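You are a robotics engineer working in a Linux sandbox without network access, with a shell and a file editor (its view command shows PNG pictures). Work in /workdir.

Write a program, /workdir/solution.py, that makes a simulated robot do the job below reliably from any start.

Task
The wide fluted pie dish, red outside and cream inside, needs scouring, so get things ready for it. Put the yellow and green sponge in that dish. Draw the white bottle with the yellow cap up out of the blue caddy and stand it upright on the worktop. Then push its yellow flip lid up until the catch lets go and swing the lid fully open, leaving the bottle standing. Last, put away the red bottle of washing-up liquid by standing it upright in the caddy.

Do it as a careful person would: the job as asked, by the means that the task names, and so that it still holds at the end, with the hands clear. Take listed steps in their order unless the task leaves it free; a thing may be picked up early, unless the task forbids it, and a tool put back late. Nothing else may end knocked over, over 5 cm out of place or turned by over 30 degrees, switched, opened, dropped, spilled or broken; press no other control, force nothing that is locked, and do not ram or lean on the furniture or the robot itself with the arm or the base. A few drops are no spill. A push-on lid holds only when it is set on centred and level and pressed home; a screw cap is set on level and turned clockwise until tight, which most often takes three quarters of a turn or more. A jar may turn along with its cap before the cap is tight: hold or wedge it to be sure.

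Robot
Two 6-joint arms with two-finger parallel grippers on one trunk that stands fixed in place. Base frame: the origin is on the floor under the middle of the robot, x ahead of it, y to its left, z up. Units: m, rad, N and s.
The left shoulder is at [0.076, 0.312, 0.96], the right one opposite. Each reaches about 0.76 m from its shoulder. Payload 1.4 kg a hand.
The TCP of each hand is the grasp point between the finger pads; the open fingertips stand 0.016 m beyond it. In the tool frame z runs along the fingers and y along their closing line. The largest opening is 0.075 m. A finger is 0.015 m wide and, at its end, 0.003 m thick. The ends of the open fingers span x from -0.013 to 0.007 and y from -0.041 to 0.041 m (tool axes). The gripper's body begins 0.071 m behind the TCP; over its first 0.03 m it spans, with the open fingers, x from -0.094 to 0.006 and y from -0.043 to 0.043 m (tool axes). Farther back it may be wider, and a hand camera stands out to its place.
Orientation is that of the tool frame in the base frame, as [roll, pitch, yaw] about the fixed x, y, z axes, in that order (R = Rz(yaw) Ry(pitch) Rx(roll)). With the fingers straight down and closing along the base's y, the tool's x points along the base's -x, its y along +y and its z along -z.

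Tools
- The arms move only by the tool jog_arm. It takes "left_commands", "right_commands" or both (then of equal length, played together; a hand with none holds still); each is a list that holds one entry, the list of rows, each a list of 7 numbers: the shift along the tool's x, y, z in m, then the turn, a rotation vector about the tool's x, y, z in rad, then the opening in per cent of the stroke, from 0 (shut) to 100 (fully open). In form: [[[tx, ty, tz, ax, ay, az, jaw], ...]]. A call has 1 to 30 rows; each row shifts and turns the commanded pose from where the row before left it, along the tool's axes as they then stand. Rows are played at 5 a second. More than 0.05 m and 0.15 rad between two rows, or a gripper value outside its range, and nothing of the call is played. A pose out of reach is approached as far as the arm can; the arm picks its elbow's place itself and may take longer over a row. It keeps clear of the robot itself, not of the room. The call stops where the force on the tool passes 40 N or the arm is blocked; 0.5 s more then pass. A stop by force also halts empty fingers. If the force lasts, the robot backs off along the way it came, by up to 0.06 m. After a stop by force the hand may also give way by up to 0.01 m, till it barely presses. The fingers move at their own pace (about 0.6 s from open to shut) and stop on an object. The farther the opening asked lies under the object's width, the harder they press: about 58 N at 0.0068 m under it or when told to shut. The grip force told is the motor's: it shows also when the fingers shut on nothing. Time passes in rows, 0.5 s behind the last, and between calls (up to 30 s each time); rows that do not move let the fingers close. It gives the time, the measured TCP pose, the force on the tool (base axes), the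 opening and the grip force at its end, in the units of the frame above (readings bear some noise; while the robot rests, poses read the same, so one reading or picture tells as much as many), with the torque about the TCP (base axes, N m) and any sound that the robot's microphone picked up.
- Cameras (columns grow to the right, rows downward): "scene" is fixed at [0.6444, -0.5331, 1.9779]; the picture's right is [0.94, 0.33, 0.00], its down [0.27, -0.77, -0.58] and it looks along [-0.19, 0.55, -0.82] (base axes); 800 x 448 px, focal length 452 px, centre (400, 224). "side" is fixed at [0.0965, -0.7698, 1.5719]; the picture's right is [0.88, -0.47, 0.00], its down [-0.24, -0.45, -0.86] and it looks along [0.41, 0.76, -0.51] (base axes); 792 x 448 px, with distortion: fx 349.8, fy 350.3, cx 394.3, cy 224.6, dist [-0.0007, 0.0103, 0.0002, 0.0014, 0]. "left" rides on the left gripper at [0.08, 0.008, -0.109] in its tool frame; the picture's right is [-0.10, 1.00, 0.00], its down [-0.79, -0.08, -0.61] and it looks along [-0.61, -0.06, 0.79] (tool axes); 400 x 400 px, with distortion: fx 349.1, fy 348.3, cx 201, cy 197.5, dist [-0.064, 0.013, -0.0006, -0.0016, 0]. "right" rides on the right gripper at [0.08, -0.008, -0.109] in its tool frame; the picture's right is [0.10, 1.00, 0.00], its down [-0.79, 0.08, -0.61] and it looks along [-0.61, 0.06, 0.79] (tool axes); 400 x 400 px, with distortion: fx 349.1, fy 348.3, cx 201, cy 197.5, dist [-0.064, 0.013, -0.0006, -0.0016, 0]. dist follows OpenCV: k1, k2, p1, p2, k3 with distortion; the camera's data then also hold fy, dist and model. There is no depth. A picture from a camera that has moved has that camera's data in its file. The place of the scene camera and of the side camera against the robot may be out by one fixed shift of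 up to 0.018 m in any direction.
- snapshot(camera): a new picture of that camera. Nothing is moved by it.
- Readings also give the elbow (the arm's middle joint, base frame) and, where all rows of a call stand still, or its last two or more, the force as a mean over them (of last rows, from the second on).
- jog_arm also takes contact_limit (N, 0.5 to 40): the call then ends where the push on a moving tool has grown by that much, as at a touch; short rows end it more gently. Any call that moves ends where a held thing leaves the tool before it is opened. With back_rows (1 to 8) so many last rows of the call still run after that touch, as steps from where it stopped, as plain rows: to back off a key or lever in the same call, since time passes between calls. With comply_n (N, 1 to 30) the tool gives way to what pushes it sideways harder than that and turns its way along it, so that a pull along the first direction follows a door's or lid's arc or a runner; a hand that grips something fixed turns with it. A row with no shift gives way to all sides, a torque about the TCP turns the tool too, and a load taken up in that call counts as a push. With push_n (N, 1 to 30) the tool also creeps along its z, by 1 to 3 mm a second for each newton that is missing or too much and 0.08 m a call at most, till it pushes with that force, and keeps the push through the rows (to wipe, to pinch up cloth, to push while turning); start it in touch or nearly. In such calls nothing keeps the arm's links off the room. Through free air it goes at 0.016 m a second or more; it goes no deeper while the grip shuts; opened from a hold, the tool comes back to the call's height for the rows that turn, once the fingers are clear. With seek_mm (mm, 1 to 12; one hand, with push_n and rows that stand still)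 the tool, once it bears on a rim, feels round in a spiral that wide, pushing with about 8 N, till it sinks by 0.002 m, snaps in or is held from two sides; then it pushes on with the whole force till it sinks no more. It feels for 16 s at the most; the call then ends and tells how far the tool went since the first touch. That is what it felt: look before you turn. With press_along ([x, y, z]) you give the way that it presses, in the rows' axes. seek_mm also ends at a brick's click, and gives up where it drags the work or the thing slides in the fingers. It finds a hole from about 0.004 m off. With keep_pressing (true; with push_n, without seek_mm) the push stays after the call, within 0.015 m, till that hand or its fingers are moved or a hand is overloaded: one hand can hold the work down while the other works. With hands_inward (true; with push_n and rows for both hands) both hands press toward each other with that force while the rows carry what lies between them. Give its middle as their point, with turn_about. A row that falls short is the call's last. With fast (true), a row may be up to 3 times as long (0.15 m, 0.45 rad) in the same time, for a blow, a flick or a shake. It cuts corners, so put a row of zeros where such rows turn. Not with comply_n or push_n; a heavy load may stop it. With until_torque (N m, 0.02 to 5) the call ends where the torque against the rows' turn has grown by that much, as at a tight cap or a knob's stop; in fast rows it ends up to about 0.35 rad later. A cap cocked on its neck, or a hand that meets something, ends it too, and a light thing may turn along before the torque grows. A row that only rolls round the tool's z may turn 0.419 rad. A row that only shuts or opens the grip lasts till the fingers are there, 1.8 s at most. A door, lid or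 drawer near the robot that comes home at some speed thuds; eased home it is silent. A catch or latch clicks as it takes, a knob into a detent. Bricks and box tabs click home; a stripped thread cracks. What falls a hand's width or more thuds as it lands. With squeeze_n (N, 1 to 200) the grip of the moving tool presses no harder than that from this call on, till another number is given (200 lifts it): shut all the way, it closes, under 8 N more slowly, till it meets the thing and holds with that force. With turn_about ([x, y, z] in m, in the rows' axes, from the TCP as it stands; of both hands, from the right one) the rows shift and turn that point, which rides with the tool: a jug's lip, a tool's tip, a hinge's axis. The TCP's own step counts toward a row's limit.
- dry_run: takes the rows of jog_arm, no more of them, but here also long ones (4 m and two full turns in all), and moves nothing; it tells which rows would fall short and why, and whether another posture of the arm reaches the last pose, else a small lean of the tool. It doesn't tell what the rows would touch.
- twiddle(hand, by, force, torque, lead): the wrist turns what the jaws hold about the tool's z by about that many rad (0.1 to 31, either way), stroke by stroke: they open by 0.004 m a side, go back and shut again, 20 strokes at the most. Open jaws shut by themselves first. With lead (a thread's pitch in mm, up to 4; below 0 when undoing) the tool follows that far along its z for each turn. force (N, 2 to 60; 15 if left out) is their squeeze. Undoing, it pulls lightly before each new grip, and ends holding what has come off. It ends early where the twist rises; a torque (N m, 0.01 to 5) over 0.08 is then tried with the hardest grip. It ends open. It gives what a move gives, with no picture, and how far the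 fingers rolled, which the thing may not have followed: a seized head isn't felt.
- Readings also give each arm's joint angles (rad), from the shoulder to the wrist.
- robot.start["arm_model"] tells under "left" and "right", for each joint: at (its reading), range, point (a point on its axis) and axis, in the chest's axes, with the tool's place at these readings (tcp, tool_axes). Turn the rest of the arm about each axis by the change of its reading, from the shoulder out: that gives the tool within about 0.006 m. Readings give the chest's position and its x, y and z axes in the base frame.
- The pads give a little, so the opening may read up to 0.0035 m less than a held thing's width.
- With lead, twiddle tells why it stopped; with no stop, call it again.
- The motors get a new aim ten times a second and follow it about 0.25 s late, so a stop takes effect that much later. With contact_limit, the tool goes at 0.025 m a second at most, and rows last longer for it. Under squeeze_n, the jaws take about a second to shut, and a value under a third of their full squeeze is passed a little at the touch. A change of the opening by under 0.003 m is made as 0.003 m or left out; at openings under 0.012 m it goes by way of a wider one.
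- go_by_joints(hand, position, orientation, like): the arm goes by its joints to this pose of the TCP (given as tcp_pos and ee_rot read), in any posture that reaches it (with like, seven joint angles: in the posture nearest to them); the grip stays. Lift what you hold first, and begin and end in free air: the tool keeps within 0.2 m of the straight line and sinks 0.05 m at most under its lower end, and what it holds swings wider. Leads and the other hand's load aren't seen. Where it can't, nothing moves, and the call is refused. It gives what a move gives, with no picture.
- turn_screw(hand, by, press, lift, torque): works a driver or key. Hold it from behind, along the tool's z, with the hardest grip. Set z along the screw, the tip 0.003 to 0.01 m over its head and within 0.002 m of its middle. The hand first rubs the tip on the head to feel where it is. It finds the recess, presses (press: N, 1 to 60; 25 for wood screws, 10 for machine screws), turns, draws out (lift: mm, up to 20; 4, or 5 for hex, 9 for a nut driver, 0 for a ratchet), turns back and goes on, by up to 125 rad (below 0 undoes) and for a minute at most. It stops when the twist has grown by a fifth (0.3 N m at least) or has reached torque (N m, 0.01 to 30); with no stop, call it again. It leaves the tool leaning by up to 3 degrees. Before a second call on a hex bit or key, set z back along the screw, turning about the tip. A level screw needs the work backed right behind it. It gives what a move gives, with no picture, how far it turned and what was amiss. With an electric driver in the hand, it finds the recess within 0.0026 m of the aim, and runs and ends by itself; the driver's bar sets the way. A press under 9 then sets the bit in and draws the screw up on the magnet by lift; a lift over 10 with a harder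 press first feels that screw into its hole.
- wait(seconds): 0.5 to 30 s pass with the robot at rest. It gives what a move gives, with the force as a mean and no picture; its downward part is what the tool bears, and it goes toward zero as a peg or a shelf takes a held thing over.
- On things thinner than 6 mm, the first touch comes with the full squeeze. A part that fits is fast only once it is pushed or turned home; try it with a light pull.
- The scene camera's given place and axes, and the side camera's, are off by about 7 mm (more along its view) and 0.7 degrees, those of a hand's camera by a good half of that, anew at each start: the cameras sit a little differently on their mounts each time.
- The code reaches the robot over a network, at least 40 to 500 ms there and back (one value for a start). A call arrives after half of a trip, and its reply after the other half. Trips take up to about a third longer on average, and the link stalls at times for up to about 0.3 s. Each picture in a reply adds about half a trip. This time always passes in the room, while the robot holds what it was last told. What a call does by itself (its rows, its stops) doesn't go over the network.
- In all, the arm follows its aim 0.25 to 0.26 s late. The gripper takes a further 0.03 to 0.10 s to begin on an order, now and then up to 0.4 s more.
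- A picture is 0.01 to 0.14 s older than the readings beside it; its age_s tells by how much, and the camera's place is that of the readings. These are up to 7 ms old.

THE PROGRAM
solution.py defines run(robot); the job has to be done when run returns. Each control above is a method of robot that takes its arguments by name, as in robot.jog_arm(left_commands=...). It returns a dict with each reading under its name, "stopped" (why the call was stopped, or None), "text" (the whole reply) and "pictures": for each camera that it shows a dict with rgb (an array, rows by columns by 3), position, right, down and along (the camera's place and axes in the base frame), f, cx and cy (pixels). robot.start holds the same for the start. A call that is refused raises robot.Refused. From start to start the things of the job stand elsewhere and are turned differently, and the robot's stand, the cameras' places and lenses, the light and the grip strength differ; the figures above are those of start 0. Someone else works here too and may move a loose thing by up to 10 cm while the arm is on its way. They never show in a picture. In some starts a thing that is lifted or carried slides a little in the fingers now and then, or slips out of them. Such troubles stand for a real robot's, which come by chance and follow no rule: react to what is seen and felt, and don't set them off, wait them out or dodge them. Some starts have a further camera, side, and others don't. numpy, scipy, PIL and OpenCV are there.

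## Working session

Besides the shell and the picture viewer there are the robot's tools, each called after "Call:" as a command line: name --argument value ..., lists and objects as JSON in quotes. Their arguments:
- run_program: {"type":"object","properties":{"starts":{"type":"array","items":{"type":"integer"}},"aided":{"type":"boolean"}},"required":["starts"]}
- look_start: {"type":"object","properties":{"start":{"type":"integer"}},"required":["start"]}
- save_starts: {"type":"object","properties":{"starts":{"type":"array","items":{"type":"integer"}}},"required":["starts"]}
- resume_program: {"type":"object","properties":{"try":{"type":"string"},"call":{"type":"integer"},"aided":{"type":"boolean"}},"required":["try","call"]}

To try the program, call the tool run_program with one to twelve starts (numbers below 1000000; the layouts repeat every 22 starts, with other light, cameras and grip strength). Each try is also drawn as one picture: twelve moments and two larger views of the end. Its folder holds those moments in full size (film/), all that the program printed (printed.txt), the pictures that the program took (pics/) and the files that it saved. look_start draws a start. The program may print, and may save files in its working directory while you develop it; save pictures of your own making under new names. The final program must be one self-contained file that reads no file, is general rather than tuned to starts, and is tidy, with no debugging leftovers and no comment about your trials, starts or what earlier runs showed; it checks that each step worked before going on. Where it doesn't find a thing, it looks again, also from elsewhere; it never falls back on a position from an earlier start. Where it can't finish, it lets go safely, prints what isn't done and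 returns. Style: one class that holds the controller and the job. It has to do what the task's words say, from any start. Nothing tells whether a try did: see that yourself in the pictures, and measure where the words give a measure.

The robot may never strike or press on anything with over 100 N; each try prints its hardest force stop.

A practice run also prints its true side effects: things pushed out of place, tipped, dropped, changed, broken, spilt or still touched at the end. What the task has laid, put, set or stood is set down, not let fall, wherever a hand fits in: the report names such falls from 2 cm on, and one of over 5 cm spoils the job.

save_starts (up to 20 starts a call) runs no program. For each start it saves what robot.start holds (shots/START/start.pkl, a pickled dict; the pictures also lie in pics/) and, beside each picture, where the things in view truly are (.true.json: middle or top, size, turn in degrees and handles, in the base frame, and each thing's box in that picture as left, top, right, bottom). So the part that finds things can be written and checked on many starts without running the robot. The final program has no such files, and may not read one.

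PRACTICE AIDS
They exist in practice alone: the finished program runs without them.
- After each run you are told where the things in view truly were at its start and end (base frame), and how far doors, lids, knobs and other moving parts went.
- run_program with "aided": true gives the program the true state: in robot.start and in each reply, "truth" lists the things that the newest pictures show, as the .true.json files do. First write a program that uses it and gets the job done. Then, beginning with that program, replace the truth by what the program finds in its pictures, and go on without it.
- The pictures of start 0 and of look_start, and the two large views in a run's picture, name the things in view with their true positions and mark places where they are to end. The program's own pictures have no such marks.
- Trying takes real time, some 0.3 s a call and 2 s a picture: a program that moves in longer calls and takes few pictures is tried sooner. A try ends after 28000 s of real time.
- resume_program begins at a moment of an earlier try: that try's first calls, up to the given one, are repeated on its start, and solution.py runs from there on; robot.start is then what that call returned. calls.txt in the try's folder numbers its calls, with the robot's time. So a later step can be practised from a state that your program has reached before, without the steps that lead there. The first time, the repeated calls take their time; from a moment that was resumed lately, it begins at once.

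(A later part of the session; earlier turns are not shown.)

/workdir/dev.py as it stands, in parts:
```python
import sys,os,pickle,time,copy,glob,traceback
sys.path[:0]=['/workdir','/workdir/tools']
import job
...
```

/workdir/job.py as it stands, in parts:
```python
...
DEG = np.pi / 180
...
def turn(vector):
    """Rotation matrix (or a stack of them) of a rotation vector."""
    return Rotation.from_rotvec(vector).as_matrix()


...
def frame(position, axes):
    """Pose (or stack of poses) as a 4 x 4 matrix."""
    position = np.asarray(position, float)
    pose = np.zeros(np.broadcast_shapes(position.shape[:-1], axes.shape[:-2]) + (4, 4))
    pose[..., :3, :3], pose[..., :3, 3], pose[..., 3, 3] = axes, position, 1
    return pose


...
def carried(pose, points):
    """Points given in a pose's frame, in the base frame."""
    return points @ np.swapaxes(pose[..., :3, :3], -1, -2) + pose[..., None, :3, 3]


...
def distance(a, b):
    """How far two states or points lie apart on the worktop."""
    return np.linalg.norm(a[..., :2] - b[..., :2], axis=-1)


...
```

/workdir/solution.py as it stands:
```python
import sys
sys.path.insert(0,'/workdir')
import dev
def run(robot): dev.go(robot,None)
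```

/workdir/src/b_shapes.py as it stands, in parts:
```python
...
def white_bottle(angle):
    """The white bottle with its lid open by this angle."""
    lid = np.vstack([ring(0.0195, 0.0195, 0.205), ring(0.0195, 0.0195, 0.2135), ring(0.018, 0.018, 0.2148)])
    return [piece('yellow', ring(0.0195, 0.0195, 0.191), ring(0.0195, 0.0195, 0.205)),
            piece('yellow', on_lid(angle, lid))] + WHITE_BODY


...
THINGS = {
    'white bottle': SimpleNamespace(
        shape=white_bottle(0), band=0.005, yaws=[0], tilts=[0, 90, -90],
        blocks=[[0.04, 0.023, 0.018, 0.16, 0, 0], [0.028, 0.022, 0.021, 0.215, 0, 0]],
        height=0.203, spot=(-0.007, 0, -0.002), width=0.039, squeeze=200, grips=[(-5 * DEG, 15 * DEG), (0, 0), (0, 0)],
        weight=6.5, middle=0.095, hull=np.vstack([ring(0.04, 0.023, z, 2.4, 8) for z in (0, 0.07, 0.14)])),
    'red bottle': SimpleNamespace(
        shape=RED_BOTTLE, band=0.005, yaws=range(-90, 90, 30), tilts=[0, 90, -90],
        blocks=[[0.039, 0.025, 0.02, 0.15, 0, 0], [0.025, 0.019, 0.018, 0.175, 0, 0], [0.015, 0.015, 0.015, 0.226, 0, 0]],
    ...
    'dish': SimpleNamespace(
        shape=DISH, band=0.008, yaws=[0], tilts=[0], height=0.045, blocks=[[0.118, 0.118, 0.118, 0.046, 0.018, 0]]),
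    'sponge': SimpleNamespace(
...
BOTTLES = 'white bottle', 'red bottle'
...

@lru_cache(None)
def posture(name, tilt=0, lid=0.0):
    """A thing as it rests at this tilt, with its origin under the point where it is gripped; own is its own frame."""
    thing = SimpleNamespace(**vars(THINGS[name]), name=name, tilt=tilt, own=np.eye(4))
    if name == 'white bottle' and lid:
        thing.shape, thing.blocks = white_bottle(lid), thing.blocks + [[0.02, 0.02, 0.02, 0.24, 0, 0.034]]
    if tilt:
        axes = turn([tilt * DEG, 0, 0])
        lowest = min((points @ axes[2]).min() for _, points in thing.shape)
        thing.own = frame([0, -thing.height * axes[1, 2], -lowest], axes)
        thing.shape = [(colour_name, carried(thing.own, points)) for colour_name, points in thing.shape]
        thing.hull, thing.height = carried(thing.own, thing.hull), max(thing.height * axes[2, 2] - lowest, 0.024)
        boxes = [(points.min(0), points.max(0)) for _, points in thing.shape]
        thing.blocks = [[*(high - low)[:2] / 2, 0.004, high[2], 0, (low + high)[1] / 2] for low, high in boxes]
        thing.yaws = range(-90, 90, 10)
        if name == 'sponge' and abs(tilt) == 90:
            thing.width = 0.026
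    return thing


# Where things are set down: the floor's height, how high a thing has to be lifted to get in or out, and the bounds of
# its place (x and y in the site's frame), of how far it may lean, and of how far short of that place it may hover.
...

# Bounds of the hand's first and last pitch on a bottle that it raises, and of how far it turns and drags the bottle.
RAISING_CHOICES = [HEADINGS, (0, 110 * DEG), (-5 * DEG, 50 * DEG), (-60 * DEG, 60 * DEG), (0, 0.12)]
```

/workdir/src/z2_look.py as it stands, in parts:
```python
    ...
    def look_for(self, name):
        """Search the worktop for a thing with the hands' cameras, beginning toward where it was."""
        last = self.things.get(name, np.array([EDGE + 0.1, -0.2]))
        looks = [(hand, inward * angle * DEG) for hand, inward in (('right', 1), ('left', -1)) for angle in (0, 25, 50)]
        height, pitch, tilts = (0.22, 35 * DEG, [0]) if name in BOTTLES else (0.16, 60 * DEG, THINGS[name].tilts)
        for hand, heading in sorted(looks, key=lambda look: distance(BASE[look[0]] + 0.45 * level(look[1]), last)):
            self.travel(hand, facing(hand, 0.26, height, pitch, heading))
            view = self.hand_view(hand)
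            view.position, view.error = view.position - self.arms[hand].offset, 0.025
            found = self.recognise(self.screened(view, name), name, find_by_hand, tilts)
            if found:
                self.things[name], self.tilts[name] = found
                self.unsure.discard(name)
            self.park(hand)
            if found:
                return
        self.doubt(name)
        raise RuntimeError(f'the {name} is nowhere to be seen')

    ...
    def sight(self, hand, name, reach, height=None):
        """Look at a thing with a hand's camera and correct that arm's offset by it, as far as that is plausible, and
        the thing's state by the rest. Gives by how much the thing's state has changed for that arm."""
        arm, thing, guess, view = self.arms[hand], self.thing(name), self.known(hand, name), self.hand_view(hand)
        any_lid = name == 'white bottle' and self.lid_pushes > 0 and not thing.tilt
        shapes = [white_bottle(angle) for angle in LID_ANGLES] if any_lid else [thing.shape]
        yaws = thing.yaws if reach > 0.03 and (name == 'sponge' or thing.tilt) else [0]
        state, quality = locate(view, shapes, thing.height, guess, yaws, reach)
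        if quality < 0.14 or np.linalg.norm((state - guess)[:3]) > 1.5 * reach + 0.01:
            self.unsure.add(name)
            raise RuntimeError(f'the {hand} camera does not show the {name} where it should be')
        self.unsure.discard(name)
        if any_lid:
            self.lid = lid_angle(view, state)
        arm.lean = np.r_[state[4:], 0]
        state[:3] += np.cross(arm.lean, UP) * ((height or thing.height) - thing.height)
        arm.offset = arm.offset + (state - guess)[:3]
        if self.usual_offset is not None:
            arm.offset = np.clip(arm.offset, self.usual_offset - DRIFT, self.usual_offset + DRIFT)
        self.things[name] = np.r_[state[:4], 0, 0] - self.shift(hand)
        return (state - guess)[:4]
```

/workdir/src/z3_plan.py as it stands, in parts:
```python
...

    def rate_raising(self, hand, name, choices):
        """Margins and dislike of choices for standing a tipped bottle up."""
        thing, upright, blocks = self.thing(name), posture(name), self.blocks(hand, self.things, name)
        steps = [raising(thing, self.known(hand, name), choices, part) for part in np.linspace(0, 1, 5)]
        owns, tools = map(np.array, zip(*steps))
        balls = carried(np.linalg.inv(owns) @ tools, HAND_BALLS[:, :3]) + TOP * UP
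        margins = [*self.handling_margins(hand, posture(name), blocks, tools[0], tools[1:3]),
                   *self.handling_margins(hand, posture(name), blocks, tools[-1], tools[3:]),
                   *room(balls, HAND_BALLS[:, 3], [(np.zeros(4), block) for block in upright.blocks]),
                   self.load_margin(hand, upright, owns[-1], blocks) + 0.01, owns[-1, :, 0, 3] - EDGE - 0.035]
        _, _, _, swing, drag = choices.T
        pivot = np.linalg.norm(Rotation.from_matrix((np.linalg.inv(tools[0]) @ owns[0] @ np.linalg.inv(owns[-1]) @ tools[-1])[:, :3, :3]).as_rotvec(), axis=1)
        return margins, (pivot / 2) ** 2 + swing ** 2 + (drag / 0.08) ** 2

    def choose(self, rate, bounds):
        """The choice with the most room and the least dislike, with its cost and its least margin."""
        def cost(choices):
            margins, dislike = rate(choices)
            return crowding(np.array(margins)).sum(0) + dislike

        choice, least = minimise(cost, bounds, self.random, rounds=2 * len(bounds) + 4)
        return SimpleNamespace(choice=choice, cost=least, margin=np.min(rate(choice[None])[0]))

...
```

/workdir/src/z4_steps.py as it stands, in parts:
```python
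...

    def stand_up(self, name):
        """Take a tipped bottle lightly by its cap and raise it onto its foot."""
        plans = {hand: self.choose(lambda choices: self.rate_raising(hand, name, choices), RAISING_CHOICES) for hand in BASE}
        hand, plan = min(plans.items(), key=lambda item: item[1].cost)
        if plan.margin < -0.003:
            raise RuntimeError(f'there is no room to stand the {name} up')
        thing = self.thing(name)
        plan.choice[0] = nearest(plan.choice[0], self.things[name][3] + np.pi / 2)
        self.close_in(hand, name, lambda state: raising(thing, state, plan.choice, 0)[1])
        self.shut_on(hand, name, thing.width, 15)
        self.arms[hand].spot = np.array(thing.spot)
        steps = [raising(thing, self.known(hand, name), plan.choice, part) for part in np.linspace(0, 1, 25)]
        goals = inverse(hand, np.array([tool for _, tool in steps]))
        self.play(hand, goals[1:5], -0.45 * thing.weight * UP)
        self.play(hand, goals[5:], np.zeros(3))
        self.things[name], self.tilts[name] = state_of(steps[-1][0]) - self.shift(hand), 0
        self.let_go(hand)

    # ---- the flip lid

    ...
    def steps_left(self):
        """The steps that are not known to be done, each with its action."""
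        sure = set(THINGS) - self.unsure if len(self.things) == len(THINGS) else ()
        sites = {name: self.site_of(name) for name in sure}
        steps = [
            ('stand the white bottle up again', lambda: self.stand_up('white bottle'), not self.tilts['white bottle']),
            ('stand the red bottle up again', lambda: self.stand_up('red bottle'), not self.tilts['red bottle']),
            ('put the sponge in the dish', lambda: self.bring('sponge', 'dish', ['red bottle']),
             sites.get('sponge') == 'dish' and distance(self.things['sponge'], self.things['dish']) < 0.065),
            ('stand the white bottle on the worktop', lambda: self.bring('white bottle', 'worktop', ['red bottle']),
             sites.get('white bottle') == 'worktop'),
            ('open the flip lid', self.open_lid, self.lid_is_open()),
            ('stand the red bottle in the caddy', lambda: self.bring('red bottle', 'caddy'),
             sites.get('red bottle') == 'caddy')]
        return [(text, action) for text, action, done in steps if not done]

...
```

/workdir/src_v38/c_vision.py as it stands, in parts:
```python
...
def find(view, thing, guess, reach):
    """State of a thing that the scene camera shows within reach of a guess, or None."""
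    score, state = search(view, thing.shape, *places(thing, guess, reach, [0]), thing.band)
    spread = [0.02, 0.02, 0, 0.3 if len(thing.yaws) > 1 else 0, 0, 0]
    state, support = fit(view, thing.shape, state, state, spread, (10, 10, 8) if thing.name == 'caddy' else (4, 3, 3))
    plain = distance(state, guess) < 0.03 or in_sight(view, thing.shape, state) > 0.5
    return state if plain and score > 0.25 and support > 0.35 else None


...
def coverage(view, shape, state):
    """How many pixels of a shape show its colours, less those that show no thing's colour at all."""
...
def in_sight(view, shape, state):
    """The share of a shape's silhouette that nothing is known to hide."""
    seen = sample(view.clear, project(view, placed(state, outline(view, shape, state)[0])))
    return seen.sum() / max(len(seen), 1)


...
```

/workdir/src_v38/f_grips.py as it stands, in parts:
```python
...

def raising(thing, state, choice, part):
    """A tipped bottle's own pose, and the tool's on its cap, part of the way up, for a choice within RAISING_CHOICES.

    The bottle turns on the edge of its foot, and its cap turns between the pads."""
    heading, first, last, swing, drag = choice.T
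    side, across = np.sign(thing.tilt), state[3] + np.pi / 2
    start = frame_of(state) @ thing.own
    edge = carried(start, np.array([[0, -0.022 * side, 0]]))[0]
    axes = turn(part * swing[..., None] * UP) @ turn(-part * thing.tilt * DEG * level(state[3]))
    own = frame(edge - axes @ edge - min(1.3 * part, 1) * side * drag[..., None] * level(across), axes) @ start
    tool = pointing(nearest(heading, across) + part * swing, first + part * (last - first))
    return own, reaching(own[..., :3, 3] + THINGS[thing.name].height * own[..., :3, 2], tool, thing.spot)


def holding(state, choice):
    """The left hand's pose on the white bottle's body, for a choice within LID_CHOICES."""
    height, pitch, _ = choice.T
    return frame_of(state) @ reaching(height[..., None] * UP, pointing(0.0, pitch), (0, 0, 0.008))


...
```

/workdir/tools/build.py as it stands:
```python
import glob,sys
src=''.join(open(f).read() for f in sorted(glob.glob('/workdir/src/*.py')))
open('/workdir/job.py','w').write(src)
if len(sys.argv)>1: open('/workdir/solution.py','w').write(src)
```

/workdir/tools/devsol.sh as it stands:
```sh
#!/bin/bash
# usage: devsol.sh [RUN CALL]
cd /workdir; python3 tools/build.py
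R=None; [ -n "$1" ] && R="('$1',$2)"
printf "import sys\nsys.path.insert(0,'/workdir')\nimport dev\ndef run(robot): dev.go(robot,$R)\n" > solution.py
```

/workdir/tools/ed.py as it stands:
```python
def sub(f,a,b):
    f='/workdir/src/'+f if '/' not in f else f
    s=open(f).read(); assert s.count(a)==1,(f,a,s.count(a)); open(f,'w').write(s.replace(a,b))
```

```bash
cd /workdir; cat > /tmp/e5.py <<'EOF'
import sys,re; sys.path.insert(0,'/workdir/tools')
from ed import sub
def cut(f,a,b):
    f='/workdir/src/'+f; s=open(f).read(); i=s.index(a); k=s.index(b,i) if b else len(s); open(f,'w').write(s[:i]+s[k:])
cut('b_shapes.py','\n\n\n# Bounds of the hand\'s first and last pitch',None)
sub('b_shapes.py','yaws=[0], tilts=[0, 90, -90]','yaws=[0], tilts=[0]')
sub('b_shapes.py','30), tilts=[0, 90, -90]','30), tilts=[0]')
s=open('/workdir/src/b_shapes.py').read(); a=s.index('@lru_cache(None)'); b=s.index('# Where things are set down')
s=s[:a]+'''@lru_cache(None)
def posture(name, tilt=0, lid=0.0):
    """A thing with its lid, if it has one, open by this angle; or the sponge as it rests at this tilt."""
    thing = SimpleNamespace(**vars(THINGS[name]), name=name)
    if name == 'white bottle' and lid:
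        thing.shape, thing.blocks = white_bottle(lid), thing.blocks + [[0.02, 0.02, 0.02, 0.24, 0, 0.034]]
    if tilt:
        axes = turn([tilt * DEG, 0, 0])
        corners = thing.hull @ axes.T
        pose = frame([0, -corners[:, 1].mean(), -corners[:, 2].min()], axes)
        thing.shape = [(colour_name, carried(pose, points)) for colour_name, points in thing.shape]
        thing.hull = carried(pose, thing.hull)
        length, width, height = thing.hull.max(0)
        thing.blocks, thing.yaws = [[length, width, 0.004, height, 0, 0]], range(-90, 90, 10)
        if abs(tilt) == 90:
            thing.height, thing.width = height / 2, 0.026
    return thing


'''+s[b:].rstrip('\n')+'\n\n\n'
open('/workdir/src/b_shapes.py','w').write(s)
cut('f_grips.py','def raising(','def holding(')
cut('z3_plan.py','    def rate_raising','    def choose')
cut('z4_steps.py','    def stand_up','    # ---- the flip lid')
cut('z4_steps.py',"            ('stand the white bottle up again'","            ('put the sponge in the dish'")
sub('z2_look.py',"height, pitch, tilts = (0.22, 35 * DEG, [0]) if name in BOTTLES else (0.16, 60 * DEG, THINGS[name].tilts)","height, pitch = (0.22, 35 * DEG) if name in BOTTLES else (0.16, 60 * DEG)")
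sub('z2_look.py',"name, find_by_hand, tilts)","name, find_by_hand, THINGS[name].tilts)")
sub('z2_look.py'," and self.lid_pushes > 0 and not thing.tilt"," and self.lid_pushes > 0")
sub('z2_look.py',"reach > 0.03 and (name == 'sponge' or thing.tilt)","reach > 0.03 and name == 'sponge'")
sub('c_vision.py','''    plain = distance(state, guess) < 0.03 or in_sight(view, thing.shape, state) > 0.5
    return state if plain and score > 0.25 and support > 0.35 else None
''','''    if score < 0.25 or support < 0.35:
        return None
    plain = in_sight(view, thing.shape, state) > 0.5 and coverage(view, thing.shape, state) > 0
    return state if plain or distance(state, guess) < 0.03 else None
''')
EOF
python3 /tmp/e5.py; python3 tools/build.py; cat tools/s2.py; cd tools; export OMP_NUM_THREADS=1; time (python3 s2.py 0 20 > /tmp/a.txt & python3 s2.py 20 40 > /tmp/b.txt; wait); cat /tmp/a.txt /tmp/b.txt | cut -c1-200
```

```text
from dims import *
class R:
    class Refused(Exception): pass
KEY=dict(white='white bottle',red='red bottle')
for i in range(int(sys.argv[1]),int(sys.argv[2])):
    st,T=load(i); r=R(); r.start=st; j=Job(r); j.picture=lambda c:st['pictures'][c]
    t=time.time(); ok={h:j.calibrate(h,st['pictures'][h]) for h in BASE}; t1=time.time()
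    j.survey(); t2=time.time()
    o=[]
    for k in T:
        n=KEY.get(k,k)
        if n in j.things:
            e=j.things[n]-T[k]; o.append(f"{k}({e[0]*1e3:3.0f},{e[1]*1e3:3.0f},{np.degrees(wrap(e[3],np.pi)) if k!='dish' else 0:3.0f})")
        else: o.append(k+' MISSING')
    print(i,[ (ok[h],np.round(j.arms[h].mount[:3]*1e3,1).tolist()) for h in BASE],*o,f'{t1-t:.1f} {t2-t1:.1f}',flush=True)
0 [(np.True_, [-0.6, -1.5, 0.5]), (np.True_, [1.5, 3.6, -2.4])] dish( -3,  7,  0) caddy(  1, 14, -0) white( -1, 14, -0) red( -0,  9, -2) sponge( -1, 11,  0) 0.3 8.1
1 [(np.True_, [-2.1, -2.8, 6.7]), (np.True_, [2.7, 2.4, -3.9])] dish( 17, 23,  0) caddy( 11, 21,  1) white( 15, 16, -0) red( 12, 17, -4) sponge( 11, 16,  1) 0.1 8.2
2 [(np.True_, [-0.5, -3.2, 1.8]), (np.True_, [3.2, -1.1, -6.5])] dish( 15,-59,  0) caddy(  1,-37,  1) white(  2,-54, -0) red( -0,-63, -2) sponge( -2,-54,  2) 0.2 8.2
3 [(np.True_, [9.2, 2.5, -2.7]), (np.True_, [0.9, -2.7, -7.6])] dish( -8,  4,  0) caddy( -5, -4, -0) white( -5, -6,  0) red MISSING sponge( -3,  1,  1) 0.1 8.5
4 [(np.True_, [-0.2, 3.0, -0.8]), (np.True_, [-0.4, -0.7, -7.5])] dish( 17, -2,  0) caddy( 11, -3,  0) white( 12, -5, -0) red( 10, -6,  6) sponge( 11, -5, -0) 0.1 8.8
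5 [(np.True_, [4.4, -1.0, -5.8]), (np.True_, [0.7, -1.0, 2.8])] dish( 28,-28,  0) caddy( 29, -9,  0) white( 30,-19, -0) red( 27,-24,  8) sponge( 25,-18,  0) 0.2 8.6
6 [(np.True_, [-7.1, 0.1, -4.6]), (np.True_, [2.0, -2.8, -6.3])] dish( -4, -1,  0) caddy( -6, -3, -0) white( -4, -9, -0) red( -6, -8, -2) sponge(-10, -8,  1) 0.1 9.1
7 [(np.True_, [3.5, 2.5, -1.0]), (np.True_, [-9.2, -0.5, 2.9])] dish(  4, -0,  0) caddy(  9,  8, -0) white(  7, 15, -0) red(  5,  3,  3) sponge(  5,  5, -0) 0.1 9.2
8 [(np.True_, [-1.6, -4.3, 0.9]), (np.True_, [4.4, -3.1, -8.0])] dish(  2,  1,  0) caddy(  5,  7, -0) white(  3,  9,  0) red(  4,  3, -1) sponge(  5,  1, -0) 0.2 8.1
9 [(np.True_, [2.0, -0.4, 0.2]), (np.True_, [3.2, 0.4, -3.1])] dish(-20, 25,  0) caddy(-23, 25,  0) white(-18, 25,  0) red(-18, 19,  1) sponge(-22, 22,  1) 0.1 7.4
10 [(np.True_, [-7.8, -1.8, 3.0]), (np.True_, [-0.8, -2.6, -0.5])] dish(-16, -9,  0) caddy(-14,-11, -1) white(-14,-15, -0) red(-18,-13,-10) sponge(-18,-12,  1) 0.1 8.7
11 [(np.True_, [-1.2, -3.2, 2.6]), (np.True_, [-4.2, 3.2, 5.4])] dish( 18, 13,  0) caddy( 15, 22, -0) white( 17, 23,  0) red( 12, 16,  0) sponge( 13, 18, -0) 0.2 8.0
12 [(np.True_, [1.1, 2.2, 0.8]), (np.True_, [1.6, 2.3, -6.3])] dish( 14,-11,  0) caddy( 10,-10, -0) white(  9,-14, -0) red(  3,-13, 15) sponge(  5, -8, -0) 0.2 8.8
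13 [(np.True_, [9.0, 2.6, -6.4]), (np.True_, [8.4, -2.4, -5.8])] dish( -3,-17,  0) caddy(  3,-16, -1) white(  4,-19, -0) red( -5,-20, -4) sponge( -2,-18,  0) 0.1 8.5
14 [(np.False_, [0.0, 0.0, 0.0]), (np.True_, [-4.7, -1.3, -0.6])] dish( -3, 13,  0) caddy( -1,  6, -0) white(  1,  5, -0) red( -1, 11,  1) sponge(  0,  7,  1) 0.2 7.9
15 [(np.True_, [1.1, -0.3, -1.2]), (np.True_, [3.5, 0.1, -4.3])] dish( 21,  7,  0) caddy( 18,  4,  0) white( 19, -3, -0) red( 20,  0,  2) sponge( 18,  1,  1) 0.2 8.8
16 [(np.True_, [4.8, -5.5, -5.1]), (np.True_, [-1.4, -2.5, -0.8])] dish(  7, 38,  0) caddy(  5, 23,  0) white(  7, 25, -0) red(  8, 41, -8) sponge( 11, 34,  1) 0.2 8.6
17 [(np.True_, [2.9, 2.1, -0.5]), (np.True_, [0.9, 0.3, 0.9])] dish(  6,-17,  0) caddy( 11, -9, -0) white( 11,-13, -0) red(  8,-13, -1) sponge(  9,-11, -0) 0.2 8.8
18 [(np.True_, [0.1, -0.5, 0.3]), (np.True_, [3.6, 2.4, -2.6])] dish( -8,  9,  0) caddy( -8, 25,  0) white( -7, 27,  0) red( -8, 11, -1) sponge( -9, 14,  0) 0.1 8.7
19 [(np.True_, [0.7, 1.5, -2.1]), (np.True_, [-2.0, -1.3, -1.7])] dish(  1, 16,  0) caddy(  2, 39,  1) white(  4, 50,  0) red(  1, 27,  3) sponge( -1, 31, -0) 0.2 8.5
20 [(np.True_, [-3.2, 1.1, 0.2]), (np.True_, [-2.6, 1.2, -2.8])] dish( 11,-29,  0) caddy(  6,-18, -0) white(  7,-24, -0) red(  4,-30, -2) sponge(  4,-24, -0) 0.2 8.3
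21 [(np.True_, [0.0, -1.8, 1.6]), (np.True_, [3.2, -5.0, -0.1])] dish( 13, 25,  0) caddy(  5, 45,  0) white(  2, 49, -0) red(  3, 28,  1) sponge(  2, 35, -1) 0.1 7.7
22 [(np.True_, [2.2, 3.0, -4.5]), (np.True_, [3.0, -1.4, -0.3])] dish(  0, 11,  0) caddy( -9, 10,  1) white(-11,  6,  0) red( -4,  4, 10) sponge( -7,  7,  2) 0.2 8.0
23 [(np.True_, [0.6, 0.6, -1.8]), (np.True_, [3.1, 1.4, -0.8])] dish(  7, -7,  0) caddy(  6, -5, -0) white(  8, -3,  0) red(  8, -3, -2) sponge(  6, -3, -0) 0.1 8.0
24 [(np.True_, [4.0, 2.6, -4.4]), (np.True_, [-3.0, 1.1, 0.3])] dish( 18,  2,  0) caddy( 16,  2,  0) white( 16, -2, -0) red( 16,  5,  6) sponge( 15,  1,  2) 0.1 8.3
25 [(np.True_, [-1.3, 2.2, 4.0]), (np.True_, [-9.3, -3.1, 2.4])] dish(  0, -1,  0) caddy( -1, 11, -0) white( -2, 14, -0) red( -3,  4,  2) sponge( -3,  5,  1) 0.2 7.5
26 [(np.True_, [-3.3, 1.4, -7.0]), (np.True_, [1.0, -1.5, 1.0])] dish( -2, -9,  0) caddy( -1, -9, -1) white( -1,-14, -0) red( -7,-12,-10) sponge( -6,-12, -1) 0.2 8.8
27 [(np.True_, [1.2, 1.6, -6.8]), (np.True_, [5.8, -2.2, -5.7])] dish( 28,-43,  0) caddy( 16,-26, -0) white( 18,-40, -0) red( 15,-59,  9) sponge( 13,-45,  1) 0.1 8.5
28 [(np.True_, [4.0, 0.9, -12.6]), (np.True_, [1.8, 0.8, -2.6])] dish( 15,-16,  0) caddy( 12, -7, -1) white( 13,-19, -0) red(  8,-23, -5) sponge(  5,-17,  1) 0.2 8.1
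29 [(np.True_, [2.9, -7.1, -1.3]), (np.True_, [5.9, -4.4, -11.1])] dish(  6,  1,  0) caddy(  4, 12, -0) white(  3, 14, -0) red(  0,  3, -2) sponge(  0,  8, -0) 0.1 8.3
30 [(np.True_, [2.4, 8.3, -2.6]), (np.True_, [6.3, 5.6, -5.4])] dish(  3,-19,  0) caddy(  3,-20, -1) white(  3,-22, -0) red( -4,-20, -2) sponge( -3,-20,  1) 0.2 8.7
31 [(np.True_, [-0.1, -0.6, -9.3]), (np.True_, [2.7, 0.5, 2.5])] dish(-15,  8,  0) caddy(-17, 24,  0) white(-16, 28,  0) red(-14, 12,  2) sponge(-16, 17, -0) 0.2 8.7
32 [(np.True_, [-2.9, -6.1, -3.1]), (np.True_, [7.8, 1.5, -10.1])] dish( 27, -9,  0) caddy( 26, -5, -0) white( 24, -4,  0) red( 20, -4, -3) sponge( 24, -5,  1) 0.1 8.3
33 [(np.True_, [1.6, -5.7, -3.2]), (np.True_, [-4.0, -2.4, -3.6])] dish( 19,-10,  0) caddy( 24, -3, -0) white( 28,-10, -0) red( 22,-12, -2) sponge( 21, -9, -0) 0.2 8.6
34 [(np.True_, [1.8, 2.2, 3.1]), (np.True_, [3.4, -3.4, -5.3])] dish(  1,-37,  0) caddy( -3,-20, -0) white( -6,-29, -0) red( -8,-31, 11) sponge MISSING 0.2 8.1
35 [(np.True_, [-0.9, 1.5, 2.8]), (np.True_, [-1.8, 0.1, -4.0])] dish( -8, -4,  0) caddy( -3, -0,  0) white(  1, -3, -0) red( -4, -4,  2) sponge( -4, -3,  1) 0.1 8.2
36 [(np.False_, [0.0, 0.0, 0.0]), (np.True_, [-2.2, -4.6, -2.9])] dish(-13, -5,  0) caddy(-16,-11, -0) white(-16,-15,  0) red(-16,-11, -3) sponge(-18,-13,  1) 0.1 8.8
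37 [(np.True_, [1.9, -1.4, -5.7]), (np.True_, [-1.6, -0.8, -1.7])] dish( -3, -8,  0) caddy( -9,-11,  0) white( -8,-17,  0) red( -7,-15,  2) sponge( -9,-15, -0) 0.1 8.6
38 [(np.True_, [-2.0, 0.5, -1.5]), (np.True_, [-3.7, 2.1, 1.0])] dish( 12, 24,  0) caddy( 12, 42, -0) white( 12, 42,  0) red(  6, 29, -3) sponge(  7, 33,  1) 0.2 7.9
39 [(np.True_, [0.8, 1.2, -4.1]), (np.True_, [1.6, -1.2, -0.9])] dish( 12,-25,  0) caddy(  9,-14, -1) white( 13,-22, -0) red(  8,-38, -1) sponge(  4,-25,  0) 0.1 8.7
real	2m53.717s
user	5m20.363s
sys	0m4.863s
```

```bash
cd /workdir; cp -r src src_v39; tools/devsol.sh
```

```text
(no output)
```

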